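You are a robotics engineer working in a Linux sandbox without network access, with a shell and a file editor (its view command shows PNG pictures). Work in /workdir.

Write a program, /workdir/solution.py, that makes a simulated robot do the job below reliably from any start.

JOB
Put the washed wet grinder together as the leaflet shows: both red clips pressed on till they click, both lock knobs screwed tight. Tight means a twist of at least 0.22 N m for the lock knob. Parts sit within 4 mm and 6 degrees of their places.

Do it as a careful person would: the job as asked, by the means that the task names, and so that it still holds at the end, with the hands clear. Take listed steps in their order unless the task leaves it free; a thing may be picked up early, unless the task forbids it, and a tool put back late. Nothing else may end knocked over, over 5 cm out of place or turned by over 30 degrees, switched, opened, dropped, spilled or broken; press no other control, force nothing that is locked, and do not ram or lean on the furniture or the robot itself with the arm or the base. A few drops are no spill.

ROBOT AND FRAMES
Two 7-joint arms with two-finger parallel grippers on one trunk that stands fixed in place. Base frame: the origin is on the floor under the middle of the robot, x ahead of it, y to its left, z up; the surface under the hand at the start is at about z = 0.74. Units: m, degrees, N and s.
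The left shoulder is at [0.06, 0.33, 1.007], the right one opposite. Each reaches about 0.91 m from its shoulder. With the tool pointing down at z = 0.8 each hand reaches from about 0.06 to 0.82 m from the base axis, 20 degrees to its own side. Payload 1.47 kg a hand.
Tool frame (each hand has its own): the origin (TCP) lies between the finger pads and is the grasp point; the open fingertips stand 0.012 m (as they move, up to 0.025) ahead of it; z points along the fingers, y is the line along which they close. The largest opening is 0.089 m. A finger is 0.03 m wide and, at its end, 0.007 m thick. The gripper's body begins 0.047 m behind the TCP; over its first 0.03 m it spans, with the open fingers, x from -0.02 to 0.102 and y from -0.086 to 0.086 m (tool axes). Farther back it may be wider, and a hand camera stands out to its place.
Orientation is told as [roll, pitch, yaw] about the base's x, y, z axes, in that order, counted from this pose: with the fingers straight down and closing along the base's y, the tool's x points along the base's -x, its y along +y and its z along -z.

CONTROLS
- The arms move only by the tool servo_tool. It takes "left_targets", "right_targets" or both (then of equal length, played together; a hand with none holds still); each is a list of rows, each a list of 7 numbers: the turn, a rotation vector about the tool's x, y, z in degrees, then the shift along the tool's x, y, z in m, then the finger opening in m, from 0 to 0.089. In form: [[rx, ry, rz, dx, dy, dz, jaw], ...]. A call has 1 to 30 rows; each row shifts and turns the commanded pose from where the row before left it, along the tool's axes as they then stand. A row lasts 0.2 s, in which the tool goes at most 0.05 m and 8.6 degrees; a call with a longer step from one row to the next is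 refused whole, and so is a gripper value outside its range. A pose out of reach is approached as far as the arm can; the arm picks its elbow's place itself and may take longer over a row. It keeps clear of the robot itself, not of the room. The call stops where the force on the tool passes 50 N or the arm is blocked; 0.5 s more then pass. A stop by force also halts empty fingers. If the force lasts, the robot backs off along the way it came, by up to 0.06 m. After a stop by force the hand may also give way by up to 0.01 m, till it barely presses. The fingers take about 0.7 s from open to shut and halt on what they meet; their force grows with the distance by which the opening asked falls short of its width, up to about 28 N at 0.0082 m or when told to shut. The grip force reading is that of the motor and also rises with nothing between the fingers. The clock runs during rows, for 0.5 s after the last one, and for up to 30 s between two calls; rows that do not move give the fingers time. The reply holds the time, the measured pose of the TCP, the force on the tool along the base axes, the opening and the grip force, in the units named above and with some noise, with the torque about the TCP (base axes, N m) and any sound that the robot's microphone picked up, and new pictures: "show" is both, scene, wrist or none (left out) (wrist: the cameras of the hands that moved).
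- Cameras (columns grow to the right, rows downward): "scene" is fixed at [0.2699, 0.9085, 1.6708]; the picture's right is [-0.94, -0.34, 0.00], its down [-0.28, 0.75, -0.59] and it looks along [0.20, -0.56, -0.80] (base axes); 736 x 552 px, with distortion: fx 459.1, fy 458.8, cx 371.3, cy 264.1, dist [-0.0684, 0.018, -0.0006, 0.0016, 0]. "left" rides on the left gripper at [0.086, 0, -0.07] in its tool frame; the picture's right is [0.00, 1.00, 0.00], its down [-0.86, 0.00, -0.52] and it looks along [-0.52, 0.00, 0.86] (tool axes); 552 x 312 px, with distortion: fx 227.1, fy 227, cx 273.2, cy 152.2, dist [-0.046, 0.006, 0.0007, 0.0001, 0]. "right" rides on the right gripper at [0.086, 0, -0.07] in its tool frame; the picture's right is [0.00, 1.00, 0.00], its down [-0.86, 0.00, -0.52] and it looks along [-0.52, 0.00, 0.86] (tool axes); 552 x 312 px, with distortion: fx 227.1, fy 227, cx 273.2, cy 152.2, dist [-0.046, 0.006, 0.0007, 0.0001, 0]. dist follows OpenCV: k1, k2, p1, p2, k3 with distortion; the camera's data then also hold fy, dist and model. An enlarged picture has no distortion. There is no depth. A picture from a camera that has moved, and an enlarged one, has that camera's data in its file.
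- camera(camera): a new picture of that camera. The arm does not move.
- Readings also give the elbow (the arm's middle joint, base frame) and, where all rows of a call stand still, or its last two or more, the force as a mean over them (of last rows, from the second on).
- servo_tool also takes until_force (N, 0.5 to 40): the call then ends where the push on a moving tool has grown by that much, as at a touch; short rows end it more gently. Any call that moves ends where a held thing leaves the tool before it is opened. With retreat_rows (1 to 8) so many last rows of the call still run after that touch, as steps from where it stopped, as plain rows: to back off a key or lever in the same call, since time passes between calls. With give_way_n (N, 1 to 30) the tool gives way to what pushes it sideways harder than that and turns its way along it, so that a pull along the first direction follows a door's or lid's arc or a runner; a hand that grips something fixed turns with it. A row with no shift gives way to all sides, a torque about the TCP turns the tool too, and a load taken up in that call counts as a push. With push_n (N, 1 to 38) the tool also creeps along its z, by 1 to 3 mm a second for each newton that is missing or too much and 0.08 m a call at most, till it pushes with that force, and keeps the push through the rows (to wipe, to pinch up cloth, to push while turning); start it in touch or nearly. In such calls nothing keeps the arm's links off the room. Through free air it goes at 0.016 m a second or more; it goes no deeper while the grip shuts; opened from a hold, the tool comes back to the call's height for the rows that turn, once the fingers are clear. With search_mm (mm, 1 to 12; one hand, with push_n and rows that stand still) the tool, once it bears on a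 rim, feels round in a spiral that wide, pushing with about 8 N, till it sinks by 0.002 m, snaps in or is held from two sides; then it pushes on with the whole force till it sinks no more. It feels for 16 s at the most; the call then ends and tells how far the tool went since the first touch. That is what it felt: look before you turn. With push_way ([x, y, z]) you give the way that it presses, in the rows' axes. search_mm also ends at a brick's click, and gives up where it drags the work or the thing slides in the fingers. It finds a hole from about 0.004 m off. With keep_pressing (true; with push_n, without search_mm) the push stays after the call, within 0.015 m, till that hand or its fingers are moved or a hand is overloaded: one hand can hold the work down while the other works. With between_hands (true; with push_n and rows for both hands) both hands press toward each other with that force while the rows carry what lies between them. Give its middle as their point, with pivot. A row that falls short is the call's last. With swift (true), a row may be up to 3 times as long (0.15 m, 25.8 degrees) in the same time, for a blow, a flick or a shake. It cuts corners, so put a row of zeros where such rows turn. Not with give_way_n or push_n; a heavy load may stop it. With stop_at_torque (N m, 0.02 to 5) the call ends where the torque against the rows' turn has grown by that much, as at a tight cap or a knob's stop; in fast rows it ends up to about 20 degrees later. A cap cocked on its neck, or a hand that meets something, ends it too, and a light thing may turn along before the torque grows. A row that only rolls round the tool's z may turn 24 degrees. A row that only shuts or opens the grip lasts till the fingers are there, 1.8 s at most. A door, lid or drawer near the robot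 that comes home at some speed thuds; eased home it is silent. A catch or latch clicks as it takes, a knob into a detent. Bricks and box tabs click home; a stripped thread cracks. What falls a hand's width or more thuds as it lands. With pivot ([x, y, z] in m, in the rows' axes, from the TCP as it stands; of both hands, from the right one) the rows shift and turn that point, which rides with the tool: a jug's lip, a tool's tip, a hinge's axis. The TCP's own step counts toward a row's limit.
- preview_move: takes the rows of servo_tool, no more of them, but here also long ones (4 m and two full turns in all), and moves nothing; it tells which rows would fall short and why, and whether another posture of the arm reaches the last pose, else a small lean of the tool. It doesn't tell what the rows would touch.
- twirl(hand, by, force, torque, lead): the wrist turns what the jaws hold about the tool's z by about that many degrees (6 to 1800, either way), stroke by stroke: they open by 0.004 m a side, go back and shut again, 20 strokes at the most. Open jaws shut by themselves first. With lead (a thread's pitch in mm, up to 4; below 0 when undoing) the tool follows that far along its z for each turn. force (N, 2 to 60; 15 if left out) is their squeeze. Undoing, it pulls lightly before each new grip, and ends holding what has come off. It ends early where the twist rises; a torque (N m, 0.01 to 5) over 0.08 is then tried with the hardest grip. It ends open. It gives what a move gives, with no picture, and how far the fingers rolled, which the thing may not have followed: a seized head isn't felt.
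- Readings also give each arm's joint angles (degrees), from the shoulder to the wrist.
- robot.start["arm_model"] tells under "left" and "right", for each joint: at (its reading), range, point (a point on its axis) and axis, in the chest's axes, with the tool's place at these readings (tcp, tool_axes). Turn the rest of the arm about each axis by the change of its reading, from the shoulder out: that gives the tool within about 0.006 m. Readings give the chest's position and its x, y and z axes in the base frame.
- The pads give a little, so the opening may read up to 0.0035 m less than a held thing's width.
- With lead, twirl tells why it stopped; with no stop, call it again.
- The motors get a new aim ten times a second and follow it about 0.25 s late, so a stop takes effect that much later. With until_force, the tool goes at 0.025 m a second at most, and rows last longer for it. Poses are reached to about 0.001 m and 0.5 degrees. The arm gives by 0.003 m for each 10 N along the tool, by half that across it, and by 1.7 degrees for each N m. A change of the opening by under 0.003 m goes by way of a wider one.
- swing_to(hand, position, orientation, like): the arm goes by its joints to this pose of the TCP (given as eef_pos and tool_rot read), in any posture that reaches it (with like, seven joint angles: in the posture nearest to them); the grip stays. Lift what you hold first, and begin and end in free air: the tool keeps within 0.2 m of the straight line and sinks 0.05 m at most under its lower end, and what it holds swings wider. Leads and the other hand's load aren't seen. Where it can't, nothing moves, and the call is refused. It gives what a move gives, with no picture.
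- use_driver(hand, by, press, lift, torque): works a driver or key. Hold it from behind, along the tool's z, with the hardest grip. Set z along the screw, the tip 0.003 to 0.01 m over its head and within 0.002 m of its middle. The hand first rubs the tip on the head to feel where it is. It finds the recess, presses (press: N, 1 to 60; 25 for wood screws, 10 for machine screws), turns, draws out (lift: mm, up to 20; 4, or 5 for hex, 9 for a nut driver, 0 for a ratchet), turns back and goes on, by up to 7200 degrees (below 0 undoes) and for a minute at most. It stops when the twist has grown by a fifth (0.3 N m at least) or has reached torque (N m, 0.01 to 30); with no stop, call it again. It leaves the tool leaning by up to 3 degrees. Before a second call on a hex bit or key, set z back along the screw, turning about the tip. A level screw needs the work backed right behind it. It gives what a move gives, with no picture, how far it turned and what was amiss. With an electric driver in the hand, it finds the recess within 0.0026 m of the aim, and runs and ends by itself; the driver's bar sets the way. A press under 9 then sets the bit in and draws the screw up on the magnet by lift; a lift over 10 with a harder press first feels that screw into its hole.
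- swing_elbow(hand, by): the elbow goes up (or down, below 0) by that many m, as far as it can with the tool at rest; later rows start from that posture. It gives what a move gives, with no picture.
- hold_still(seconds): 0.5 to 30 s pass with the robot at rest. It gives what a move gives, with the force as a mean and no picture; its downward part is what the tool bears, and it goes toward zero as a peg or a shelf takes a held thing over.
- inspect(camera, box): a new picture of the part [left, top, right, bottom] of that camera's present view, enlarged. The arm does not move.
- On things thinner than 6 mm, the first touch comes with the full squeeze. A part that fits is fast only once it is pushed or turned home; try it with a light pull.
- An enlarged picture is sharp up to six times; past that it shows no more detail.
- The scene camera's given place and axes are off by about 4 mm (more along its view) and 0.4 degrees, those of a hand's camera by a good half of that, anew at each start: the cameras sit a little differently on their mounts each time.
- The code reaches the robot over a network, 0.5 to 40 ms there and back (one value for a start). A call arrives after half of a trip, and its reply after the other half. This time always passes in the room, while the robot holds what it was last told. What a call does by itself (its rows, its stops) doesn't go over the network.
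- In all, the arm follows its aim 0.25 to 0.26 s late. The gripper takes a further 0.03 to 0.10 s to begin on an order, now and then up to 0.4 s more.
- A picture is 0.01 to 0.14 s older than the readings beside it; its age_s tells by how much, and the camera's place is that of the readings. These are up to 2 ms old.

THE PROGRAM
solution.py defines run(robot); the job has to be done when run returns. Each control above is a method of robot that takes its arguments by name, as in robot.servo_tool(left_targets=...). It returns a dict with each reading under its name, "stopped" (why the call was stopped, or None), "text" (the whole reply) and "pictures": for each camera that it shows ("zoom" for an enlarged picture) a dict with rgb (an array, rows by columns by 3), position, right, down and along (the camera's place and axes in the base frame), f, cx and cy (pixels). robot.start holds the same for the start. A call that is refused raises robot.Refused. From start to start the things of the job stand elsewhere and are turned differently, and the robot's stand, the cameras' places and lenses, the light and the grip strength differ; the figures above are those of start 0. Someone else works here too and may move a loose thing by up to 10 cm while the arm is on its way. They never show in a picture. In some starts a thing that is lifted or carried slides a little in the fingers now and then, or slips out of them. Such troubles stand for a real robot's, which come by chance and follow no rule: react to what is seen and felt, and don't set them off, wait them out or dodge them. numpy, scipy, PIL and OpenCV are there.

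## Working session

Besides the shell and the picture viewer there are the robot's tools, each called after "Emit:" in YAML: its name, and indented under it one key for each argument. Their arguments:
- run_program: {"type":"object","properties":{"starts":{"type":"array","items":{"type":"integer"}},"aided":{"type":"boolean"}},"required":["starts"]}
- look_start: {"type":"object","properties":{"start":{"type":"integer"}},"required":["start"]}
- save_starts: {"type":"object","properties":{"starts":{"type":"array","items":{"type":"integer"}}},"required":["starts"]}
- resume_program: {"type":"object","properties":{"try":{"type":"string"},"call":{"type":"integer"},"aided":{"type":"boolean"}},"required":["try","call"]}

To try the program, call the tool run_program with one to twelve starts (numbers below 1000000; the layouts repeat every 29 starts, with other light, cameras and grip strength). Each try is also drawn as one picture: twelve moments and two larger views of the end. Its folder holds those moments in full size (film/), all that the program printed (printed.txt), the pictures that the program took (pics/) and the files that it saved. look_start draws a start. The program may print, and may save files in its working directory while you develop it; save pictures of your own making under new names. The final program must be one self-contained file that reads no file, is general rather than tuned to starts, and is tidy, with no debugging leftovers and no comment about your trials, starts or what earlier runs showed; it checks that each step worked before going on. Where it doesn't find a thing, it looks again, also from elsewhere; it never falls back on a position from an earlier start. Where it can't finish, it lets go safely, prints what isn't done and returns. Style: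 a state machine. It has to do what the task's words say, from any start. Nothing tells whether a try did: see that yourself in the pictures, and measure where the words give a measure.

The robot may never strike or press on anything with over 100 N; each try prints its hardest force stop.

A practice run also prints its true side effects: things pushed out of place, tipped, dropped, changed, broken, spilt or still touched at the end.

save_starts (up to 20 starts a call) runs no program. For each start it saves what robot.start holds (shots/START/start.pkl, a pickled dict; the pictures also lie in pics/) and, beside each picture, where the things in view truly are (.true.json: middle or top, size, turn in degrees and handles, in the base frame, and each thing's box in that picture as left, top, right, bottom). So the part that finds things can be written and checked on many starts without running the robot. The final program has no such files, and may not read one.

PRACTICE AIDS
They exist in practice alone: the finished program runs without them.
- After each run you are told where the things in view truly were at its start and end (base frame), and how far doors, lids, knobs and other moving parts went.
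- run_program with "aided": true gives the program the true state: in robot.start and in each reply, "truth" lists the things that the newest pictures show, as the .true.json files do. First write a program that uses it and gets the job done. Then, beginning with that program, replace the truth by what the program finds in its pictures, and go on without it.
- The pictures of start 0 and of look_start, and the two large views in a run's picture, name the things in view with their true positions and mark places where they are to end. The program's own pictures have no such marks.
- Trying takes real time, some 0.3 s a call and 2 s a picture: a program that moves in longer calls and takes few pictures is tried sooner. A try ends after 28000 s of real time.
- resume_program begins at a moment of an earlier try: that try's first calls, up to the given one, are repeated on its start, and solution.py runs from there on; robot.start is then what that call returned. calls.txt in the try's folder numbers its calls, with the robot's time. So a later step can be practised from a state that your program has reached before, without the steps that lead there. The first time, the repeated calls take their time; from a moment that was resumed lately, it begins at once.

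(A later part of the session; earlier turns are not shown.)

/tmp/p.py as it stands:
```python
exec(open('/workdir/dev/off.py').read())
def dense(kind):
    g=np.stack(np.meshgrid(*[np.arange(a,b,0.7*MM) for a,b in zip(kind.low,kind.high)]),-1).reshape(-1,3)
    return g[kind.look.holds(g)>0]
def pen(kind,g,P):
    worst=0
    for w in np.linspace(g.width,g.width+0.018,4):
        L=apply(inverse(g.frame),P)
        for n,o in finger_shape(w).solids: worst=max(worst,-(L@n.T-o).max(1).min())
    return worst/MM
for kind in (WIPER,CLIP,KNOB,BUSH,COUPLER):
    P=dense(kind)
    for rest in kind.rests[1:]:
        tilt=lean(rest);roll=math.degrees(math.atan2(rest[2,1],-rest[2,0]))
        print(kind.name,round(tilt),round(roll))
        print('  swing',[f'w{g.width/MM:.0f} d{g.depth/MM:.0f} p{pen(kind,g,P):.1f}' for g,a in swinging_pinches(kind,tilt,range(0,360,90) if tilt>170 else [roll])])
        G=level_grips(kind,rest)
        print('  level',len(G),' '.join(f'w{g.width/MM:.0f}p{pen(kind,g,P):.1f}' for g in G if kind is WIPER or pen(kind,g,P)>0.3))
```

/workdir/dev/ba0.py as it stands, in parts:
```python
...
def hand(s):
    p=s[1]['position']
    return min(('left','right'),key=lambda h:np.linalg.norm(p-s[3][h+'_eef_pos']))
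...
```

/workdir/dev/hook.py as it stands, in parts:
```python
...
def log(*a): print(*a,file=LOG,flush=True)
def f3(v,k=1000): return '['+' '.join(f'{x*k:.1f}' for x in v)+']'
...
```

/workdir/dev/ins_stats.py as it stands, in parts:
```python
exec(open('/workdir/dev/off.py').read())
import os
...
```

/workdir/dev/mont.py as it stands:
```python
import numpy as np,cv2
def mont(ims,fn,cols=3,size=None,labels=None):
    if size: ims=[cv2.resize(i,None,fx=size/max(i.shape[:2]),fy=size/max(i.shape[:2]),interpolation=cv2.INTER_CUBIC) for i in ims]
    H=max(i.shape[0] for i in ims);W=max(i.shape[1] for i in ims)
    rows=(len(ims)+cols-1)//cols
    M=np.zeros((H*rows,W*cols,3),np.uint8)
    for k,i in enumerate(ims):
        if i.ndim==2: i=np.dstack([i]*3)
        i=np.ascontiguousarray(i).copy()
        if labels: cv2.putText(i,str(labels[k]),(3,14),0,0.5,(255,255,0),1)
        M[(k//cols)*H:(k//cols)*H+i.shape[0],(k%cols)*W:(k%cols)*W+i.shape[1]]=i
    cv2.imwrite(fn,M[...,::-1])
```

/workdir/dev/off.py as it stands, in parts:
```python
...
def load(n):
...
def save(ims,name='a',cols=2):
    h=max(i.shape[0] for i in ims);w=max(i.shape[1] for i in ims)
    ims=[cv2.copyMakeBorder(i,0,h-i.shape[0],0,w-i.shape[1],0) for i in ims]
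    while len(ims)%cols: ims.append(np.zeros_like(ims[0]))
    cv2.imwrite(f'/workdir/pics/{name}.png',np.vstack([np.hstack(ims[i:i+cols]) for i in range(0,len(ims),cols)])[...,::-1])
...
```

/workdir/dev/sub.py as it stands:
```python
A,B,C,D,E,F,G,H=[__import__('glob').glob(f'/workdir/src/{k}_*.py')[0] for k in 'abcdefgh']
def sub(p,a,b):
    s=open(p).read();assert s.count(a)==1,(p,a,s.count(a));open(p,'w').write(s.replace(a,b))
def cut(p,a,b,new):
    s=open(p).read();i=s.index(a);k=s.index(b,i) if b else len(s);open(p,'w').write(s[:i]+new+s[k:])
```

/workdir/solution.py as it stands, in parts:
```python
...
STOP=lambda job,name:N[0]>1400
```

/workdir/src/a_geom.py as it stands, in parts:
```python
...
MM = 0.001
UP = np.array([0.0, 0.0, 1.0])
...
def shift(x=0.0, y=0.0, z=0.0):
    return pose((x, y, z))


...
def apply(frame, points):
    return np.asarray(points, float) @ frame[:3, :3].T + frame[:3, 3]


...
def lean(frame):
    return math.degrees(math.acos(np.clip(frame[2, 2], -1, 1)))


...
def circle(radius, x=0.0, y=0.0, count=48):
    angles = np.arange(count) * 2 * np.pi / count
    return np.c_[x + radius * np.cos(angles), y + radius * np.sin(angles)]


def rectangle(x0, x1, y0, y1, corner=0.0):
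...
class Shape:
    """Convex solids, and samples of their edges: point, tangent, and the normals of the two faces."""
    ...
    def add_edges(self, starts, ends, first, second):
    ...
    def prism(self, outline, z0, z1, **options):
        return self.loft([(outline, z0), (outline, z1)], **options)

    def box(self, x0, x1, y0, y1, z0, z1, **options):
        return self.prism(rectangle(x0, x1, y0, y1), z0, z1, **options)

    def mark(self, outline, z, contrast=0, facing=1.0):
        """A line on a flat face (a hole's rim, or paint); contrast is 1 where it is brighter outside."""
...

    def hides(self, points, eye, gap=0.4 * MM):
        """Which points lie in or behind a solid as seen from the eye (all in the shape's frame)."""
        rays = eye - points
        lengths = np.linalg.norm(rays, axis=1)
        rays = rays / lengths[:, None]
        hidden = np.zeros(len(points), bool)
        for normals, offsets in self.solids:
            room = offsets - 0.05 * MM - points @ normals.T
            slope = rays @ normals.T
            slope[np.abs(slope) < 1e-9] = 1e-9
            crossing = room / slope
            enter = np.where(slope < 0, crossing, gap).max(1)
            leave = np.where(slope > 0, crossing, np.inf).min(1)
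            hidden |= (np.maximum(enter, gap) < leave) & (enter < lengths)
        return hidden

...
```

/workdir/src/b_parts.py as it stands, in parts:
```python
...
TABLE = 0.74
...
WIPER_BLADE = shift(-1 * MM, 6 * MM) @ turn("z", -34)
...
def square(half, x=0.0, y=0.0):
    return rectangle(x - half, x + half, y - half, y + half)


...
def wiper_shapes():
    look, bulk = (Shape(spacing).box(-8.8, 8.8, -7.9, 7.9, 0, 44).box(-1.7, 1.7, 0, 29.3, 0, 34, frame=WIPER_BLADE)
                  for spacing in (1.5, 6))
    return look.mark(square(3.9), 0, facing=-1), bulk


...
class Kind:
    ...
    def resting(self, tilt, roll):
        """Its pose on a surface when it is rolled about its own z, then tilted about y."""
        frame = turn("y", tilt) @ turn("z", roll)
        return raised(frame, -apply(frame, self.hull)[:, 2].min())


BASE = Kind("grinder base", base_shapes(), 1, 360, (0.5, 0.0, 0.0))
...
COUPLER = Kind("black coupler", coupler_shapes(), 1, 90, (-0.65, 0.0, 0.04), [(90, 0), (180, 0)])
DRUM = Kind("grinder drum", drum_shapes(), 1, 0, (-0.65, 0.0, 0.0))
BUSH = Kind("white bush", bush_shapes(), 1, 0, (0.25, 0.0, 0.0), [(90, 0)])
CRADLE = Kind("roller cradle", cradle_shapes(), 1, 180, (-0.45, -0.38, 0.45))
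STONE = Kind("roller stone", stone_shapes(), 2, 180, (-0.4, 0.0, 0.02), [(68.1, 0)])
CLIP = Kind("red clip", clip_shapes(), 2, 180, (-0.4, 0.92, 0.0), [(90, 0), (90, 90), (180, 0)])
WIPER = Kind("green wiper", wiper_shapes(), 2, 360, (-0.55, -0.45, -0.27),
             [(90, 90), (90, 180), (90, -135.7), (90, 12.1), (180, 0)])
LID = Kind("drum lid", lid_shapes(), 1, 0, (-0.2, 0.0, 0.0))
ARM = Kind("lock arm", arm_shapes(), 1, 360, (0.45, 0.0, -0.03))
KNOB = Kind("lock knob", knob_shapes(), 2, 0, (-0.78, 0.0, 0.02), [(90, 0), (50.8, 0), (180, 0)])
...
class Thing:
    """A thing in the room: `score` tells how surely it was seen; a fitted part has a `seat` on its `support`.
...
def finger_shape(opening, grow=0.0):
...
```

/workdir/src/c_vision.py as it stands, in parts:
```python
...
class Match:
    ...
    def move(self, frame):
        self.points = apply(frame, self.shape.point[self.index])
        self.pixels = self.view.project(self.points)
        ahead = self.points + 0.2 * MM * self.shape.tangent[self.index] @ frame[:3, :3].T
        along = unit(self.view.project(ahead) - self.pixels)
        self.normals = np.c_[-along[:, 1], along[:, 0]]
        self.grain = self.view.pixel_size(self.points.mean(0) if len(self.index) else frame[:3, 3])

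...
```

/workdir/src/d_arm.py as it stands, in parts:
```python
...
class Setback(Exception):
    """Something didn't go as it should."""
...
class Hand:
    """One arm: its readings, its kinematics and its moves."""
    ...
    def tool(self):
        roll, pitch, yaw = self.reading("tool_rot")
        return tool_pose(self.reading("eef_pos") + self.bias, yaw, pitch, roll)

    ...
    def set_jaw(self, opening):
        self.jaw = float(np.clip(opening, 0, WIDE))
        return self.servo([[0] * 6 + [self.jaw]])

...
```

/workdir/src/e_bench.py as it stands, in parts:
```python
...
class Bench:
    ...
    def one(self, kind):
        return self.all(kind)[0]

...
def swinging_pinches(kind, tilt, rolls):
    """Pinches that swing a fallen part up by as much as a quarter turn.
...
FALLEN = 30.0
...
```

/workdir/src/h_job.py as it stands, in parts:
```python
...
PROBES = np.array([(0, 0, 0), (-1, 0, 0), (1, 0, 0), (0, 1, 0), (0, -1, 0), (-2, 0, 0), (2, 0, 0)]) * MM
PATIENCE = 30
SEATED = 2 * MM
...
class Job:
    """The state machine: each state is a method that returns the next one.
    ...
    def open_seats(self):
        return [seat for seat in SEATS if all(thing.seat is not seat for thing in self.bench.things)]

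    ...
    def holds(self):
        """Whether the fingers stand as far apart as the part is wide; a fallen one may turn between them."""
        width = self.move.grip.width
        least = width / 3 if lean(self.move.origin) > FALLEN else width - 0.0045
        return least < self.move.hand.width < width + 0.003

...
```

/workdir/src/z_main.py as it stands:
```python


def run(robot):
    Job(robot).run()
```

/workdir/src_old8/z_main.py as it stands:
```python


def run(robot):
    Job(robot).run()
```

```bash
cd /workdir; export OMP_NUM_THREADS=1 OPENBLAS_NUM_THREADS=1; cat > /tmp/e.py <<'E'
exec(open('/workdir/dev/sub.py').read())
sub(A,'''    def hides(self, points, eye''','''    def hatch(self, outline, heights, frame):
        """Samples round a prism's plain sides: they never show, but tell where a finger would meet it."""
        for z in heights:
            ring = apply(frame, np.c_[outline, np.full(len(outline), z)] * MM)
            normal = np.tile(UP, (len(ring), 1))
            self.add_edges(ring, np.roll(ring, -1, 0), normal, normal)
        return self

    def hides(self, points, eye''')
sub(B,'''    look, bulk = (Shape(spacing).box(-8.8, 8.8, -7.9, 7.9, 0, 44).box(-1.7, 1.7, 0, 29.3, 0, 34, frame=WIPER_BLADE)
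                  for spacing in (1.5, 6))
    return look.mark(square(3.9), 0, facing=-1), bulk''','''    blade = rectangle(-1.7, 1.7, 0, 29.3)
    look, bulk = (Shape(spacing).box(-8.8, 8.8, -7.9, 7.9, 0, 44).prism(blade, 0, 34, frame=WIPER_BLADE) for spacing in (1.5, 6))
    return look.mark(square(3.9), 0, facing=-1).hatch(blade, range(2, 34, 3), WIPER_BLADE), bulk''')
E
python /tmp/e.py; sed -i 's/for kind in (WIPER,CLIP,KNOB,BUSH,COUPLER)/for kind in (WIPER,)/' /tmp/p.py; python /tmp/p.py
```

```text
green wiper 90 90
  swing ['w26 d36 p0.0', 'w26 d36 p0.0']
  level 36 w26p0.0 w34p0.0 w26p0.0 w34p0.0 w26p0.0 w34p0.0 w26p0.0 w34p0.0 w26p0.0 w34p0.0 w26p0.0 w34p0.0 w26p0.0 w34p0.0 w26p0.0 w34p0.0 w26p0.0 w34p0.0 w26p0.0 w34p0.0 w26p0.0 w44p0.0 w26p0.0 w34p0.0 w26p0.0 w34p0.0 w26p0.0 w44p0.0 w26p0.0 w44p0.0 w26p0.0 w34p0.0 w26p0.0 w34p0.0 w26p0.0 w44p0.0
green wiper 90 180
  swing ['w39 d22 p0.0', 'w39 d23 p0.0']
  level 36 w39p0.0 w34p0.0 w39p0.0 w34p0.0 w39p0.0 w34p0.0 w39p0.0 w34p0.0 w39p0.0 w34p0.0 w39p0.0 w34p0.0 w39p0.0 w34p0.0 w39p0.0 w44p0.0 w39p0.0 w44p0.0 w39p0.0 w34p0.0 w39p0.0 w34p0.0 w39p0.0 w44p0.0 w39p0.0 w44p0.0 w39p0.0 w34p0.0 w39p0.0 w34p0.0 w39p0.0 w44p0.0 w39p0.0 w44p0.0 w39p0.0 w34p0.0
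green wiper 90 -136
  swing ['w24 d20 p0.0', 'w24 d20 p0.0']
  level 36 w24p0.0 w44p0.0 w24p0.0 w44p0.0 w24p0.0 w44p0.0 w24p0.0 w44p0.0 w24p0.0 w44p0.0 w24p0.0 w44p0.0 w24p0.0 w44p0.0 w24p0.0 w44p0.0 w24p0.0 w44p0.0 w24p0.0 w44p0.0 w25p0.0 w44p0.0 w25p0.0 w44p0.0 w25p0.0 w44p0.0 w25p0.0 w44p0.0 w24p0.0 w44p0.0 w24p0.0 w44p0.0 w24p0.0 w44p0.0 w24p0.0 w44p0.0
green wiper 90 12
  swing ['w19 d16 p0.0', 'w19 d13 p0.0']
  level 26 w44p0.0 w44p0.0 w19p0.0 w44p0.0 w44p0.0 w44p0.0 w19p0.0 w44p0.0 w18p0.0 w44p0.0 w44p0.0 w44p0.0 w18p0.0 w44p0.0 w18p0.0 w44p0.0 w44p0.0 w44p0.0 w18p0.0 w44p0.0 w19p0.0 w44p0.0 w44p0.0 w44p0.0 w19p0.0 w44p0.0
green wiper 180 0
  swing ['w18 d27 p0.0', 'w19 d28 p0.0', 'w26 d41 p0.0', 'w26 d36 p0.0', 'w39 d34 p0.0', 'w39 d29 p0.0', 'w18 d28 p0.0', 'w18 d22 p0.0']
  level 36 w39p0.0 w24p0.0 w39p0.0 w24p0.0 w39p0.0 w21p0.0 w39p0.0 w26p0.0 w39p0.0 w26p0.0 w39p0.0 w21p0.0 w39p0.0 w19p0.0 w39p0.0 w26p0.0 w39p0.0 w26p0.0 w39p0.0 w19p0.0 w39p0.0 w19p0.0 w39p0.0 w26p0.0 w39p0.0 w26p0.0 w39p0.0 w19p0.0 w39p0.0 w18p0.0 w39p0.0 w26p0.0 w39p0.0 w26p0.0 w39p0.0 w18p0.0
```

```bash
cd /workdir; export OMP_NUM_THREADS=1 OPENBLAS_NUM_THREADS=1; cat dev/tumble.py; cat > /tmp/p2.py <<'E'
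exec(open('/workdir/dev/off.py').read())
ims=[]
for tilt,roll in ((90,12.1),(90,-135.7),(90,90),(90,180)):
  rest=WIPER.resting(tilt,roll)
  for g,after in swinging_pinches(WIPER,tilt,[roll]):
    im=np.full((200,560,3),255,np.uint8)
    for k,(F,ax) in enumerate(((rest,0),(rest,1),(after,0))):
        for P,c in ((apply(F,WIPER.look.point),(0,150,0)),(apply(F@g.frame,finger_shape(g.width).point),(200,0,0))):
            for p in P:
                x,y=int(90+k*185+(p[ax]-(0.02 if k==0 else 0))*2200),int(190-p[2]*2200)
                if abs(x-90-k*185)<92: cv2.circle(im,(x,y),1,c,-1)
    cv2.line(im,(0,190),(560,190),(0,0,0));cv2.putText(im,f'{roll}',(2,15),0,0.5,(0,0,0));ims.append(im)
save(ims)
E
python /tmp/p2.py
```

```text
PLANS={(0.27,0.91,1.67):dict(seats=range(5),drops={COUPLER:[(0,70),(-22,0),(2,1)],BUSH:[(0,45),(0,0)],CRADLE:[(0,0)],STONE:[(0,0)]}),
       (0.25,0.91,1.65):dict(seats=[0,1,2,3,10,11,12],drops={LID:[(2,0)],ARM:[(0,0)],KNOB:[(-150,-25),(0,0)]}),
       (0.22,0.97,1.66):dict(seats=[0,1,2,3,8,6],drops={WIPER:['lid',(0,0)],CLIP:[(0,0,-40)]}),
       (-1.76,2,1.73):None,(-0.15,-0.42,1.56):None}
DROPS={}
_carry=Job.carry
def carry(self):
    hand=self.move.hand;todo=DROPS.get(hand.load.kind)
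    if self.seat and todo:
        d=todo.pop(0)
        if d=='lid': goal=pose(self.bench.one(LID).middle+[-0.05,0,0.07],hand.tool[:3,:3])
        else: goal=shift(*self.bench.one(BASE).frame[:3,:3]@np.r_[d,0][:3]*MM)@hand.above(self.landing,self.entry+HOVER+0.045)
        log('FORCED DROP',d,self.bench.travel(hand,goal))
        hand.set_jaw(self.move.grip.width+0.012);hand.set_jaw(0)
        raise Setback('forced drop')
    return _carry(self)
Job.carry=carry
_run=run
def run(robot):
    global SEATS,LAYOUTS,STOP,LOOKOUTS
    plan=PLANS[min(PLANS,key=lambda k:np.linalg.norm(np.subtract(k,robot.start['pictures']['scene']['position'])))]
    if plan is None:
        LAYOUTS={};STOP=lambda job,name:name!='survey';Eyes.scan=lambda *a:None
    else:
        SEATS=tuple(SEATS[i] for i in plan['seats']);DROPS.update(plan['drops']);STOP=lambda job,name:job.searches>5 or job.effort>17 or N[0]>900 or name=='finish'
        globals()['CLOSER_LOOKOUTS']=((0.5,0.2),(0.4,0.05),(0.6,0.4))
    _run(robot)
```

View /workdir/pics/a.png

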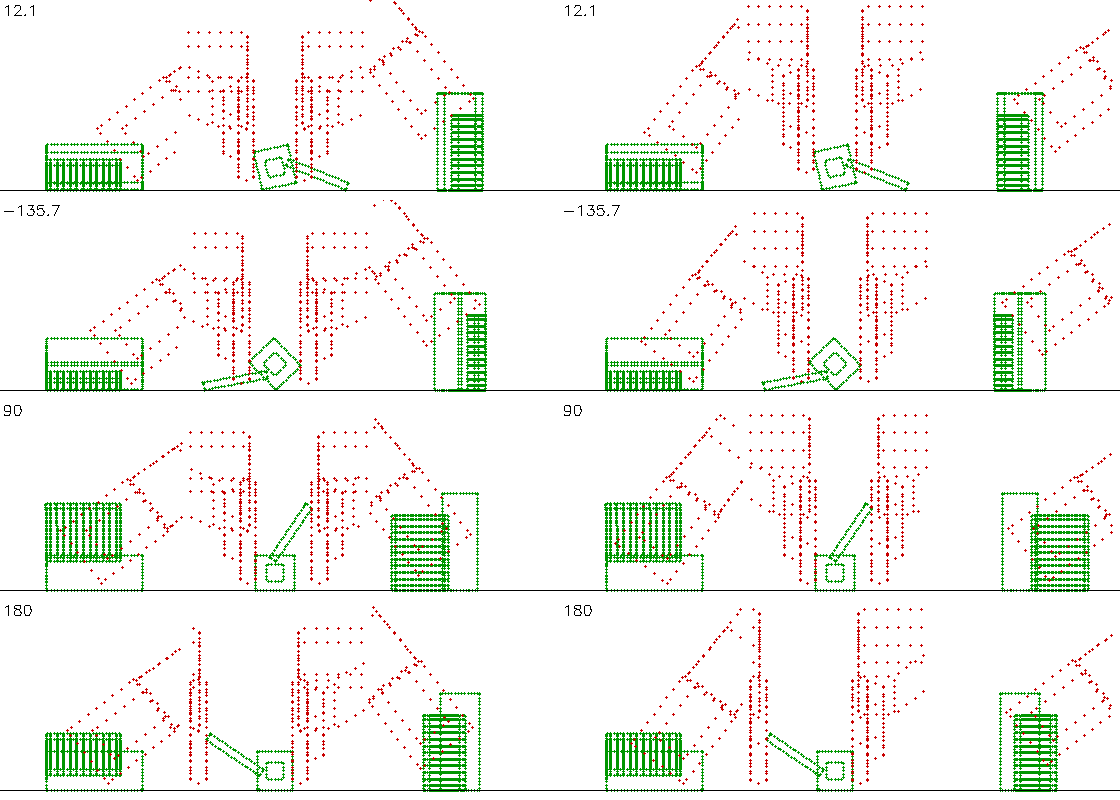

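```bash
cd /workdir; for f in runs/*/log.txt; do awk -v f=$f '/ PLAN /{p=$3" "$4} /left the tool/&&!/SETBACK/{print f,p,$1,$5,$6,$7,$8,$9,$10; s=$0; sub(/.*stopped in row/,"   row",s); print substr(s,1,10)} /SETBACK.*no longer/{print f,p,"no longer"}' $f; done | paste -sd' ' | sed 's/runs\//\n/g' | cut -c1-150
```

```text
016_start4/log.txt  77 n15 p[388.6 467.6 111.6] F[0.0 0.3    row 3 ( 
016_start4/log.txt  <run_path>.Halted: 3 (left hand): the held thing    row 3 ( 
022_start14/log.txt roller stone 277 n9 p[458.5 -138.5 120.5] F[-0.5 1.4    row 8 ( 
023_start10/log.txt roller stone 527 n15 p[436.8 -259.4 144.4] F[-0.4 1.7    row 7 ( 
023_start12/log.txt roller stone 374 n19 p[649.0 -37.5 262.4] F[0.8 -0.3    row 8 ( 
023_start12/log.txt red clip 552 n18 p[282.6 261.4 60.0] F[0.5 1.1    row 2 ( 
023_start12/log.txt red clip 703 n17 p[338.8 28.7 213.3] F[0.4 1.0    row 7 ( 
023_start5/log.txt roller stone 268 n30 p[464.6 -105.1 248.1] F[-0.6 0.2    row 7 ( 
024_start10/log.txt lock arm 539 n4 p[571.3 -242.2 51.7] F[0.1 0.5    row 4 ( 
024_start7/log.txt roller stone 136 n15 p[394.4 -222.2 185.4] F[0.6 0.1    row 9 ( 
024_start9/log.txt roller stone 315 n22 p[435.2 -202.4 203.7] F[0.2 1.4    row 8 ( 
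025_start40/log.txt roller stone 307 n15 p[490.9 -99.2 192.4] F[-1.1 -0.8    row 13  
027_start43/log.txt roller stone 333 n23 p[400.0 -124.1 111.1] F[-0.2 -0.2    row 23  
027_start60/log.txt black coupler 126 n17 p[500.8 180.0 189.3] F[0.4 0.1    row 17  
027_start61/log.txt black coupler 135 n1 p[549.7 228.9 146.1] F[0.0 -0.5    row 1 ( 
027_start61/log.txt black coupler no longer 
027_start63/log.txt green wiper 497 n23 p[542.4 563.2 167.8] F[1.7 -3.0    row 9 ( 
027_start65/log.txt white bush 219 n4 p[499.1 442.1 45.7] F[-0.9 -0.4    row 4 ( 
027_start66/log.txt green wiper 544 n21 p[640.6 354.5 294.0] F[-1.1 -0.6    row 18  
029_start4/log.txt black coupler 79 n4 p[317.8 295.0 49.4] F[0.3 -0.4    row 4 ( 
030_start15/log.txt lock knob 651 n16 p[482.3 58.1 344.2] F[0.7 1.1    row 16  
030_start16/log.txt drum lid 504 n16 p[568.2 441.8 268.9] F[0.6 -2.6    row 9 ( 
030_start16/log.txt drum lid 525 n4 p[570.9 476.6 62.1] F[0.3 0.4    row 4 ( 
030_start16/log.txt lock knob 650 n18 p[505.2 -116.0 245.4] F[-1.0 2.3    row 12  
030_start16/log.txt lock knob 749 n10 {'until_force': 6} p[365.9 -83.5 53.2]    row 10  
030_start17/log.txt roller cradle 253 n22 p[337.9 -165.1 360.8] F[0.0 0.2    row 9 ( 
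030_start18/log.txt black coupler 131 n4 p[278.0 229.7 49.2] F[-0.5 0.0    row 4 ( 
030_start18/log.txt black coupler 190 n18 p[341.4 206.4 171.5] F[1.5 -0.3    row 10  
030_start21/log.txt green wiper 525 n30 p[486.0 660.6 152.0] F[1.4 -0.1    row 10  
032_start73/log.txt roller cradle 248 n21 p[339.4 -135.8 299.4] F[-1.2 0.9    row 8 ( 
033_start77/log.txt black coupler 151 n1 p[451.4 229.2 125.7] F[-0.3 -0.1    row 1 ( 
033_start77/log.txt black coupler no longer 
033_start77/log.txt lock arm 605 n19 p[564.2 -90.4 209.7] F[0.2 0.5    row 7 ( 
033_start94/log.txt black coupler no longer 
033_start96/log.txt green wiper 489 n22 p[499.2 324.6 297.3] F[-0.4 -2.6    row 17  
033_start97/log.txt roller stone 297 n21 p[460.8 -85.0 239.7] F[0.2 1.3    row 8 ( 
033_start97/log.txt green wiper 539 n21 p[589.8 487.7 208.0] F[-0.4 -2.0    row 12 
```

```bash
cd /workdir; export OMP_NUM_THREADS=1 OPENBLAS_NUM_THREADS=1; cat > /tmp/e.py <<'E'
exec(open('/workdir/dev/sub.py').read())
sub(H,'''        least = width / 3 if lean(self.move.origin) > FALLEN else width - 0.0045
        return least < self.move.hand.width < width + 0.003''','''        under, over = (2 * width / 3, 0.006) if lean(self.move.origin) > FALLEN else (0.0045, 0.003)
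        return width - under < self.move.hand.width < width + over''')
sub(H,'PATIENCE = 30','PATIENCE = 45')
E
python /tmp/e.py
cat > dev/stress.py <<'E'

PATIENCE=20
CHANCE={COUPLER:0.3,BUSH:0.5,CRADLE:0.4,STONE:0.15,CLIP:0.45,WIPER:0.9,LID:0.3,ARM:0.3,KNOB:0.4}
DONE=set();ARMED=[];RNG=[]
_carry=Job.carry
def carry(self):
    key=len(self.open_seats);ARMED.clear()
    if key not in DONE:
        DONE.add(key)
        if RNG[0].random()<CHANCE.get(self.move.thing.kind,0): ARMED.append(self.move.grip.width)
    try: return _carry(self)
    finally: ARMED.clear()
Job.carry=carry
_servo=Hand.servo
def servo(self,rows,**o):
    if ARMED and self.load and len(rows)>6:
        w=ARMED.pop();k=int(RNG[0].integers(2,min(len(rows),15)))
        rows=[list(r) for r in rows[:k+2]]
        for r in rows[k:]: r[6]=w+0.012
        _servo(self,rows,**o);log('FORCED DROP',self.load.kind.name,'row',k,f3(self.tool[:3,3]-[0,0,TABLE]));self.set_jaw(0)
        raise Setback('forced drop')
    return _servo(self,rows,**o)
Hand.servo=servo
_give_up=Job.give_up
def give_up(self):
    _give_up(self);seat=self.open_seats[0];log('!! SKIP',seat.kind.name);print('SKIP',seat.kind.name)
    if seat.kind in(DRUM,CRADLE,ARM): return self.finish
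    loose=self.bench.loose(seat.kind);bad=[t for t in loose if lean(t.frame)>FALLEN or t.upset] or loose[:1]
    if not bad: bad=[Thing(seat.kind,shift(2,2,0))];self.bench.things+=bad
    bad[0].support,bad[0].seat,bad[0].score=self.bench.one(BASE),seat,1.0
    self.effort=0;self.planner.failed=[];self.eyes.dropped=None;self.move=None
    return self.choose
Job.give_up=give_up
_run=run
def run(robot):
    global STOP
    RNG.append(np.random.default_rng(SEED+int(abs(sum(robot.start['pictures']['scene']['position']))*1e4)))
    t0=time.time();STOP=lambda job,name:time.time()-t0>2700 and name=='choose' or time.time()-t0>3000
    _run(robot)
SEED=1
E
(timeout 500 python dev/right_test.py 0,1,2 1 -v > /tmp/r1.txt 2>&1 &) ; timeout 500 python dev/right_test.py 3,4,5 2 -v; cat /tmp/r1.txt; python dev/build.py --extra dev/stress.py; python -c "import solution"
```

```text
3 coupler90: r11>0 1s | stone68: r7>0 1s | clip90: l8>0 1s | clip180: r6>90 l8>90 l6>0 3s | wiper90: l6>0 4s | wiper90: l5>0 3s | knob51: r4>0 1s | knob180: r6>90 l8>0 1s 8
4 stone68: r10>68 r6>0 6s | clip90: l8>0 0s | clip90: r9>90 r6>0 2s | wiper180: l5>90 l8>90 l6>0 13s | wiper90: l8>0 1s | knob90: r8>0 0s | knob180: r5>90 r9>90 l5>0 7s 7
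5 coupler180: r13>180 r7>90 l30>90 r10>0 10s | stone68: l6>0!APPR 1s | clip90: l7>0 1s | clip180: l7>90 r9>90 l5>0 6s | wiper90: l10>0 5s | wiper90: l7>0 5s | knob90: r8>0 0s | knob90: l7>0 2s 8
0 stone68: l9>68 l5>0 6s | clip90: r12>90 l7>0 4s | clip90: r7>0 1s | wiper90: l8>0 1s | wiper90: l7>0 1s | knob90: r8>0 1s | knob90: r8>90 l5>0 4s 7
1 coupler90: r10>0 2s | clip180: r12>90 r9>90 l6>0 3s | clip90: l8>0 1s | wiper90: l9>90 l6>0 5s | wiper90: l7>0 1s | knob51: l4>0 1s | knob51: r6>0 0s 7
2 stone68: l5>0 3s | clip180: r7>90 r8>90 l5>0 4s | clip180: l7>90 r8>0 1s | wiper90: l6>0 5s | wiper90: l7>0 1s | knob51: r6>0 0s | knob90: r9>90 l6>0 3s 7
```

Emit:
run_program:
  starts: [1,2,4,6,8,9,11,13,19]
  aided: true

```text
start 1: the program ran to its end; ended at 1799 s after 1048 calls; force stops 0; side effects: none; picture: runs/034_start1/film.png
truly, at the start (base frame, m): black coupler middle [0.282, 0.296, 0.748], turned 89.0 degrees; grinder drum middle [0.349, 0.497, 0.795], turned -72.0 degrees; white bush middle [0.236, 0.209, 0.746], turned 97.0 degrees; roller cradle middle [0.311, -0.105, 0.799], turned -97.0 degrees; roller stone middle [0.484, -0.09, 0.768], turned -146.0 degrees; green wiper middle [0.466, 0.709, 0.762], turned -125.0 degrees; roller stone middle [0.364, -0.374, 0.768], turned -84.0 degrees; green wiper middle [0.339, 0.693, 0.762], turned 68.0 degrees; drum lid middle [0.638, 0.575, 0.752], turned -77.0 degrees; lock arm middle [0.552, -0.257, 0.746], turned 180.0 degrees; red clip middle [0.304, 0.121, 0.749], turned -37.0 degrees; red clip middle [0.291, 0.074, 0.749], turned -55.0 degrees; lock knob middle [0.273, -0.242, 0.751], turned 176.0 degrees; lock knob middle [0.36, -0.278, 0.751], turned 11.0 degrees;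 grinder base middle [0.45, 0.184, 0.864], turned -90.0 degrees
truly, at the end (base frame, m): grinder drum middle [0.449, 0.231, 0.882], turned -75.0 degrees; roller cradle middle [0.45, 0.231, 0.919], turned 87.0 degrees; roller stone middle [0.453, 0.28, 0.882], turned -93.0 degrees; green wiper middle [0.379, 0.238, 0.89], turned 87.0 degrees; roller stone middle [0.448, 0.182, 0.882], turned -92.0 degrees; green wiper middle [0.424, 0.369, 0.762], turned 88.0 degrees; drum lid middle [0.448, 0.231, 0.942], turned -78.0 degrees; lock arm middle [0.45, 0.142, 0.969], turned -90.0 degrees; red clip middle [0.454, 0.31, 0.922], turned 87.0 degrees; red clip middle [0.446, 0.152, 0.922], turned 88.0 degrees; lock knob middle [0.483, 0.058, 0.986], turned -135.0 degrees; lock knob middle [0.417, 0.058, 0.986], turned -10.0 degrees; grinder base middle [0.45, 0.184, 0.864], turned -90.0 degrees; leaflet middle [0.737, 0.18, 0.873], turned -74.0 degrees
carry: forced drop
carry: forced drop
carry: forced drop
choose: no way was found to grip the green wiper
choose: no way was found to grip the green wiper
choose: no way was found to grip the green wiper
choose: no way was found to grip the green wiper
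choose: no way was found to grip the green wiper
choose: no way was found to grip the green wiper
choose: no way was found to grip the green wiper
SKIP green wiper
carry: forced drop
carry: forced drop
open seats 0 calls 1048 real 2810 cpu 263

start 2: the program ran to its end; ended at 1579 s after 875 calls; force stops 0; side effects: wg cradle is still touched; picture: runs/034_start2/film.png
truly, at the start (base frame, m): black coupler middle [0.31, 0.29, 0.748], turned -78.0 degrees; grinder drum middle [0.383, 0.45, 0.795], turned -96.0 degrees; white bush middle [0.284, 0.112, 0.746], turned -81.0 degrees; roller cradle middle [0.349, -0.202, 0.799], turned -89.0 degrees; roller stone middle [0.476, -0.084, 0.768], turned 88.0 degrees; green wiper middle [0.668, 0.653, 0.762], turned -64.0 degrees; roller stone middle [0.487, -0.235, 0.768], turned 84.0 degrees; green wiper middle [0.306, 0.617, 0.762], turned -74.0 degrees; drum lid middle [0.629, 0.471, 0.752], turned -88.0 degrees; lock arm middle [0.651, -0.18, 0.746], turned 115.0 degrees; red clip middle [0.357, 0.025, 0.749], turned 156.0 degrees; red clip middle [0.299, -0.022, 0.749], turned 111.0 degrees; lock knob middle [0.398, -0.355, 0.751], turned -13.0 degrees; lock knob middle [0.478, -0.342, 0.751], turned 92.0 degrees; grinder base middle [0.5, 0.134, 0.864], turned -90.0 degrees
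truly, at the end (base frame, m): grinder drum middle [0.501, 0.179, 0.882], turned -95.0 degrees; roller cradle middle [0.189, 0.125, 0.738], turned 82.0 degrees; roller stone middle [0.476, -0.084, 0.768], turned 88.0 degrees; green wiper middle [0.668, 0.653, 0.762], turned -64.0 degrees; roller stone middle [0.487, -0.235, 0.768], turned 84.0 degrees; green wiper middle [0.306, 0.617, 0.762], turned -74.0 degrees; drum lid middle [0.629, 0.471, 0.752], turned -88.0 degrees; lock arm middle [0.651, -0.18, 0.746], turned 115.0 degrees; red clip middle [0.357, 0.025, 0.749], turned 156.0 degrees; red clip middle [0.254, -0.049, 0.749], turned -18.0 degrees; lock knob middle [0.398, -0.355, 0.751], turned -13.0 degrees; lock knob middle [0.478, -0.342, 0.751], turned 92.0 degrees
carry: forced drop
choose: no way was found to grip the white bush
choose: no way was found to grip the white bush
choose: no way was found to grip the white bush
choose: no way was found to grip the white bush
choose: no way was found to grip the white bush
choose: no way was found to grip the white bush
SKIP white bush
carry: forced drop
search: index 0 is out of bounds for axis 0 with size 0
choose: the roller cradle wasn't found
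choose: the roller cradle wasn't found
choose: the roller cradle wasn't found
choose: the roller cradle wasn't found
choose: the roller cradle wasn't found
SKIP roller cradle
Not done: roller cradle, roller stone, roller stone, red clip, red clip, green wiper, green wiper, drum lid, lock arm, lock knob, lock knob
open seats 11 calls 875 real 2570 cpu 609

start 4: the program ran to its end; ended at 1862 s after 1176 calls; force stops 0; side effects: none; picture: runs/034_start4/film.png
truly, at the start (base frame, m): black coupler middle [0.316, 0.295, 0.748], turned 4.0 degrees; grinder drum middle [0.384, 0.467, 0.795], turned -98.0 degrees; white bush middle [0.338, 0.184, 0.746], turned -92.0 degrees; roller cradle middle [0.338, -0.214, 0.799], turned -91.0 degrees; roller stone middle [0.462, -0.119, 0.768], turned -89.0 degrees; green wiper middle [0.594, 0.679, 0.762], turned -21.0 degrees; roller stone middle [0.325, -0.015, 0.768], turned -35.0 degrees; green wiper middle [0.533, 0.729, 0.762], turned -159.0 degrees; drum lid middle [0.626, 0.471, 0.752], turned -90.0 degrees; lock arm middle [0.673, -0.159, 0.746], turned -16.0 degrees; red clip middle [0.307, 0.127, 0.749], turned 108.0 degrees; red clip middle [0.387, -0.095, 0.749], turned -76.0 degrees; lock knob middle [0.478, -0.238, 0.751], turned -20.0 degrees; lock knob middle [0.596, -0.314, 0.751], turned 91.0 degrees; grinder base middle [0.5, 0.134, 0.864], turned -90.0 degrees; leaflet middle [0.854, 0.177, 0.873], turned -89.0 degrees
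truly, at the end (base frame, m): grinder drum middle [0.501, 0.18, 0.882], turned -102.0 degrees; roller cradle middle [0.502, 0.18, 0.919], turned -93.0 degrees; roller stone middle [0.499, 0.131, 0.882], turned 88.0 degrees; green wiper middle [0.431, 0.187, 0.89], turned 88.0 degrees; roller stone middle [0.505, 0.229, 0.882], turned 87.0 degrees; green wiper middle [0.574, 0.171, 0.89], turned -94.0 degrees; drum lid middle [0.502, 0.18, 0.942], turned -92.0 degrees; lock arm middle [0.501, 0.091, 0.969], turned -90.0 degrees; red clip middle [0.506, 0.259, 0.922], turned -93.0 degrees; lock knob middle [0.533, 0.008, 0.986], turned -40.0 degrees; lock knob middle [0.467, 0.008, 0.986], turned 52.0 degrees; grinder base middle [0.5, 0.134, 0.864], turned -90.0 degrees
carry: stopped in row 12 (right hand): the held thing left the tool; the commanded pose is now the measured one
carry: stopped in row 10 (left hand): the held thing left the tool; the commanded pose is now the measured one
carry: forced drop
carry: forced drop
carry: stopped in row 20 (left hand): the held thing left the tool; the commanded pose is now the measured one
carry: forced drop
carry: stopped in row 12 (right hand): the held thing left the tool; the commanded pose is now the measured one
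open seats 0 calls 1176 real 2739 cpu 157

start 6: the program ran to its end; ended at 2165 s after 1375 calls; force stops 0; side effects: none; picture: runs/034_start6/film.png
truly, at the start (base frame, m): black coupler middle [0.358, 0.288, 0.748], turned 6.0 degrees; grinder drum middle [0.43, 0.485, 0.795], turned -98.0 degrees; white bush middle [0.405, 0.13, 0.746], turned -129.0 degrees; roller cradle middle [0.393, -0.139, 0.799], turned -89.0 degrees; roller stone middle [0.56, -0.229, 0.768], turned 67.0 degrees; roller stone middle [0.417, -0.313, 0.768], turned 176.0 degrees; green wiper middle [0.413, 0.642, 0.762], turned 109.0 degrees; drum lid middle [0.78, 0.559, 0.752], turned 9.0 degrees; lock arm middle [0.745, -0.175, 0.746], turned -144.0 degrees; red clip middle [0.377, -0.022, 0.749], turned 1.0 degrees; red clip middle [0.348, 0.089, 0.749], turned 1.0 degrees; lock knob middle [0.334, -0.319, 0.751], turned 180.0 degrees; lock knob middle [0.57, -0.05, 0.751], turned -85.0 degrees; grinder base middle [0.55, 0.184, 0.864], turned -90.0 degrees
truly, at the end (base frame, m): grinder drum middle [0.55, 0.23, 0.882], turned -51.0 degrees; roller cradle middle [0.55, 0.23, 0.919], turned -89.0 degrees; roller stone middle [0.548, 0.28, 0.882], turned 91.0 degrees; green wiper middle [0.477, 0.232, 0.89], turned 91.0 degrees; roller stone middle [0.551, 0.181, 0.882], turned -90.0 degrees; green wiper middle [0.621, 0.227, 0.89], turned -89.0 degrees; drum lid middle [0.551, 0.23, 0.942], turned -25.0 degrees; lock arm middle [0.55, 0.141, 0.969], turned -90.0 degrees; red clip middle [0.551, 0.151, 0.922], turned 91.0 degrees; red clip middle [0.548, 0.309, 0.922], turned -87.0 degrees; lock knob middle [0.583, 0.058, 0.986], turned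 138.0 degrees; lock knob middle [0.517, 0.058, 0.986], turned -141.0 degrees; grinder base middle [0.55, 0.184, 0.864], turned -90.0 degrees; leaflet middle [0.84, 0.192, 0.873], turned -90.0 degrees
carry: forced drop
carry: forced drop
carry: forced drop
carry: forced drop
carry: forced drop
carry: forced drop
open seats 1 calls 1375 real 3108 cpu 173

start 8: the program ran to its end; ended at 1723 s after 1154 calls; force stops 1, the hardest at 50 N; side effects: none; picture: runs/034_start8/film.png
truly, at the start (base frame, m): black coupler middle [0.407, 0.207, 0.748], turned 14.0 degrees; grinder drum middle [0.469, 0.577, 0.795], turned -78.0 degrees; white bush middle [0.443, 0.134, 0.746], turned 13.0 degrees; roller cradle middle [0.459, -0.08, 0.799], turned -85.0 degrees; roller stone middle [0.779, 0.052, 0.768], turned -133.0 degrees; green wiper middle [0.405, 0.793, 0.762], turned -141.0 degrees; roller stone middle [0.393, -0.238, 0.768], turned 164.0 degrees; green wiper middle [0.616, 0.76, 0.762], turned 151.0 degrees; drum lid middle [0.736, 0.53, 0.752], turned -179.0 degrees; lock arm middle [0.733, -0.159, 0.746], turned -173.0 degrees; red clip middle [0.402, 0.123, 0.749], turned -15.0 degrees; red clip middle [0.447, 0.078, 0.749], turned -88.0 degrees; lock knob middle [0.611, -0.328, 0.751], turned -35.0 degrees; lock knob middle [0.489, -0.261, 0.751], turned -101.0 degrees; grinder base middle [0.6, 0.234, 0.864], turned -90.0 degrees
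truly, at the end (base frame, m): grinder drum middle [0.599, 0.279, 0.882], turned -76.0 degrees; roller cradle middle [0.599, 0.279, 0.919], turned -87.0 degrees; roller stone middle [0.602, 0.23, 0.882], turned 94.0 degrees; green wiper middle [0.67, 0.279, 0.89], turned -88.0 degrees; roller stone middle [0.596, 0.328, 0.882], turned 94.0 degrees; green wiper middle [0.527, 0.278, 0.89], turned 96.0 degrees; drum lid middle [0.553, 0.573, 0.752], turned 97.0 degrees; lock arm middle [0.733, -0.159, 0.746], turned -173.0 degrees; red clip middle [0.604, 0.2, 0.922], turned -86.0 degrees; lock knob middle [0.611, -0.328, 0.751], turned -35.0 degrees; lock knob middle [0.489, -0.261, 0.751], turned -101.0 degrees; grinder base middle [0.6, 0.234, 0.864], turned -90.0 degrees
carry: forced drop
choose: no way was found to grip the red clip
choose: no way was found to grip the red clip
choose: no way was found to grip the red clip
choose: no way was found to grip the red clip
choose: no way was found to grip the red clip
choose: no way was found to grip the red clip
SKIP red clip
carry: forced drop
retry: the green wiper doesn't go on
carry: forced drop
carry: forced drop
take: stopped in row 7 (left hand): the force on the tool changed by as much as was asked; the commanded pose now lies on the row's line, as far along as the tool got
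take: stopped in row 6 (left hand): the force on the tool changed by as much as was asked; the commanded pose now lies on the row's line, as far along as the tool got
take: the fingers missed the drum lid
take: the fingers missed the drum lid
take: the fingers missed the drum lid
SKIP drum lid
open seats 3 calls 1154 real 2708 cpu 332

start 9: the program ran to its end; ended at 2042 s after 1364 calls; force stops 0; side effects: none; picture: runs/034_start9/film.png
truly, at the start (base frame, m): black coupler middle [0.268, 0.066, 0.748], turned 92.0 degrees; grinder drum middle [0.353, 0.515, 0.795], turned -90.0 degrees; white bush middle [0.22, 0.252, 0.746], turned 109.0 degrees; roller cradle middle [0.299, -0.106, 0.799], turned -87.0 degrees; roller stone middle [0.36, -0.299, 0.768], turned -92.0 degrees; green wiper middle [0.57, 0.71, 0.762], turned 157.0 degrees; roller stone middle [0.64, 0.047, 0.768], turned 82.0 degrees; green wiper middle [0.389, 0.778, 0.762], turned -13.0 degrees; drum lid middle [0.602, 0.545, 0.752], turned -90.0 degrees; lock arm middle [0.542, -0.131, 0.746], turned -23.0 degrees; red clip middle [0.284, 0.127, 0.749], turned 178.0 degrees; red clip middle [0.299, 0.274, 0.749], turned 122.0 degrees; lock knob middle [0.496, -0.272, 0.751], turned -135.0 degrees; lock knob middle [0.287, -0.291, 0.751], turned -176.0 degrees; grinder base middle [0.45, 0.184, 0.864], turned -90.0 degrees
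truly, at the end (base frame, m): grinder drum middle [0.451, 0.231, 0.882], turned -90.0 degrees; roller cradle middle [0.451, 0.23, 0.919], turned -90.0 degrees; roller stone middle [0.45, 0.182, 0.882], turned -90.0 degrees; green wiper middle [0.379, 0.235, 0.89], turned 90.0 degrees; roller stone middle [0.451, 0.279, 0.882], turned 90.0 degrees; green wiper middle [0.522, 0.226, 0.89], turned -91.0 degrees; drum lid middle [0.45, 0.231, 0.942], turned -91.0 degrees; lock arm middle [0.451, 0.142, 0.969], turned -90.0 degrees; red clip middle [0.451, 0.31, 0.922], turned 90.0 degrees; red clip middle [0.45, 0.151, 0.922], turned -90.0 degrees; lock knob middle [0.417, 0.058, 0.986], turned 153.0 degrees; lock knob middle [0.287, -0.291, 0.751], turned -176.0 degrees; grinder base middle [0.45, 0.184, 0.864], turned -90.0 degrees
carry: forced drop
approach: there is no way to the white bush
carry: forced drop
carry: stopped in row 19 (left hand): the held thing left the tool; the commanded pose is now the measured one
carry: forced drop
carry: forced drop
choose: the lock arm wasn't found
carry: forced drop
open seats 1 calls 1364 real 2818 cpu 201

start 11: the program ran to its end; ended at 2058 s after 1394 calls; force stops 0; side effects: none; picture: runs/034_start11/film.png
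truly, at the start (base frame, m): black coupler middle [0.318, 0.223, 0.748], turned 38.0 degrees; grinder drum middle [0.355, 0.477, 0.795], turned -92.0 degrees; white bush middle [0.337, 0.106, 0.746], turned -37.0 degrees; roller cradle middle [0.385, -0.202, 0.799], turned -81.0 degrees; roller stone middle [0.536, -0.034, 0.768], turned 88.0 degrees; green wiper middle [0.505, 0.554, 0.762], turned -172.0 degrees; roller stone middle [0.523, -0.371, 0.768], turned 28.0 degrees; green wiper middle [0.346, 0.795, 0.762], turned 24.0 degrees; drum lid middle [0.732, 0.551, 0.752], turned 153.0 degrees; lock arm middle [0.701, -0.186, 0.746], turned 111.0 degrees; red clip middle [0.267, 0.083, 0.749], turned -59.0 degrees; red clip middle [0.431, -0.013, 0.749], turned 116.0 degrees; lock knob middle [0.423, -0.38, 0.751], turned -145.0 degrees; lock knob middle [0.37, -0.053, 0.751], turned -69.0 degrees; grinder base middle [0.5, 0.184, 0.864], turned -90.0 degrees
truly, at the end (base frame, m): grinder drum middle [0.501, 0.231, 0.882], turned -94.0 degrees; roller cradle middle [0.5, 0.23, 0.919], turned -90.0 degrees; roller stone middle [0.5, 0.28, 0.882], turned -90.0 degrees; green wiper middle [0.505, 0.554, 0.762], turned -172.0 degrees; roller stone middle [0.694, 0.068, 0.768], turned 124.0 degrees; green wiper middle [0.346, 0.795, 0.762], turned 24.0 degrees; drum lid middle [0.732, 0.551, 0.752], turned 153.0 degrees; lock arm middle [0.701, -0.186, 0.746], turned 111.0 degrees; red clip middle [0.365, 0.126, 0.749], turned -91.0 degrees; red clip middle [0.5, 0.31, 0.922], turned 90.0 degrees; lock knob middle [0.423, -0.38, 0.751], turned -145.0 degrees; lock knob middle [0.37, -0.053, 0.751], turned -69.0 degrees; grinder base middle [0.5, 0.184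, 0.864], turned -90.0 degrees; leaflet middle [0.797, 0.178, 0.873], turned -78.0 degrees
carry: forced drop
carry: forced drop
search: index 0 is out of bounds for axis 0 with size 0
choose: the roller stone wasn't found
choose: the roller stone wasn't found
choose: the roller stone wasn't found
choose: the roller stone wasn't found
choose: the roller stone wasn't found
choose: the roller stone wasn't found
search: index 0 is out of bounds for axis 0 with size 0
choose: the roller stone wasn't found
SKIP roller stone
carry: forced drop
open seats 7 calls 1394 real 2724 cpu 478

start 13: the program ran to its end; ended at 1776 s after 1121 calls; force stops 0; side effects: wg clip1 on the floor; picture: runs/034_start13/film.png
truly, at the start (base frame, m): black coupler middle [0.424, 0.312, 0.748], turned -12.0 degrees; grinder drum middle [0.495, 0.57, 0.795], turned -88.0 degrees; white bush middle [0.434, 0.407, 0.746], turned 151.0 degrees; roller cradle middle [0.435, -0.09, 0.799], turned -85.0 degrees; roller stone middle [0.558, -0.02, 0.768], turned -90.0 degrees; green wiper middle [0.481, 0.799, 0.762], turned -174.0 degrees; roller stone middle [0.61, -0.347, 0.768], turned -153.0 degrees; green wiper middle [0.441, 0.737, 0.762], turned 32.0 degrees; drum lid middle [0.824, 0.664, 0.752], turned 89.0 degrees; lock arm middle [0.722, -0.105, 0.746], turned -2.0 degrees; red clip middle [0.432, 0.157, 0.749], turned 16.0 degrees; red clip middle [0.437, 0.089, 0.749], turned 146.0 degrees; lock knob middle [0.58, -0.249, 0.751], turned 33.0 degrees; lock knob middle [0.651, -0.242, 0.751], turned -105.0 degrees; grinder base middle [0.6, 0.234, 0.864], turned -90.0 degrees
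truly, at the end (base frame, m): grinder drum middle [0.601, 0.28, 0.882], turned -91.0 degrees; roller cradle middle [0.601, 0.281, 0.919], turned -89.0 degrees; green wiper middle [0.481, 0.799, 0.762], turned -174.0 degrees; green wiper middle [0.441, 0.737, 0.762], turned 32.0 degrees; drum lid middle [0.824, 0.664, 0.752], turned 89.0 degrees; lock arm middle [0.722, -0.105, 0.746], turned -2.0 degrees; red clip middle [0.118, 0.194, 0.055], turned 64.0 degrees; red clip middle [0.316, 0.025, 0.008], turned 118.0 degrees
carry: forced drop
choose: no way was found to grip the red clip
choose: no way was found to grip the red clip
choose: no way was found to grip the red clip
choose: no way was found to grip the red clip
choose: no way was found to grip the red clip
SKIP red clip
carry: forced drop
choose: the red clip wasn't found
search: stopped in row 10 (right hand): the arm was blocked (forearm on something outside); the commanded pose is now the measured one
search: stopped in row 6 (right hand): the arm was blocked (forearm on something outside); the commanded pose is now the measured one
open seats 7 calls 1121 real 2803 cpu 452

start 19: the program ran to its end; ended at 2067 s after 1389 calls; force stops 0; side effects: none; picture: runs/034_start19/film.png
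truly, at the start (base frame, m): black coupler middle [0.278, 0.147, 0.748], turned -168.0 degrees; grinder drum middle [0.32, 0.479, 0.795], turned -85.0 degrees; white bush middle [0.282, 0.086, 0.746], turned 78.0 degrees; roller cradle middle [0.281, -0.128, 0.799], turned -79.0 degrees; roller stone middle [0.559, -0.254, 0.768], turned 60.0 degrees; green wiper middle [0.293, 0.644, 0.762], turned -134.0 degrees; roller stone middle [0.417, -0.082, 0.768], turned -78.0 degrees; green wiper middle [0.527, 0.714, 0.762], turned -50.0 degrees; drum lid middle [0.587, 0.552, 0.752], turned -86.0 degrees; lock arm middle [0.58, -0.129, 0.746], turned -4.0 degrees; red clip middle [0.271, 0.043, 0.749], turned -115.0 degrees; red clip middle [0.292, 0.26, 0.749], turned 129.0 degrees; lock knob middle [0.388, -0.306, 0.751], turned 49.0 degrees; lock knob middle [0.233, -0.279, 0.751], turned 41.0 degrees; grinder base middle [0.45, 0.184, 0.864], turned -90.0 degrees
truly, at the end (base frame, m): grinder drum middle [0.451, 0.23, 0.882], turned -103.0 degrees; roller cradle middle [0.452, 0.231, 0.919], turned -92.0 degrees; roller stone middle [0.45, 0.181, 0.882], turned 88.0 degrees; green wiper middle [0.523, 0.223, 0.89], turned -93.0 degrees; roller stone middle [0.454, 0.28, 0.882], turned -92.0 degrees; green wiper middle [0.38, 0.237, 0.89], turned 88.0 degrees; drum lid middle [0.452, 0.229, 0.942], turned -87.0 degrees; lock arm middle [0.451, 0.142, 0.969], turned -90.0 degrees; red clip middle [0.455, 0.31, 0.921], turned 89.0 degrees; lock knob middle [0.483, 0.058, 0.986], turned 27.0 degrees; lock knob middle [0.233, -0.279, 0.751], turned 41.0 degrees; grinder base middle [0.45, 0.184, 0.864], turned -90.0 degrees; leaflet middle [0.797, 0.209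, 0.873], turned -90.0 degrees
carry: forced drop
approach: there is no way to the white bush
approach: there is no way to the white bush
approach: there is no way to the white bush
carry: forced drop
carry: forced drop
carry: forced drop
carry: forced drop
open seats 1 calls 1389 real 2878 cpu 218
```

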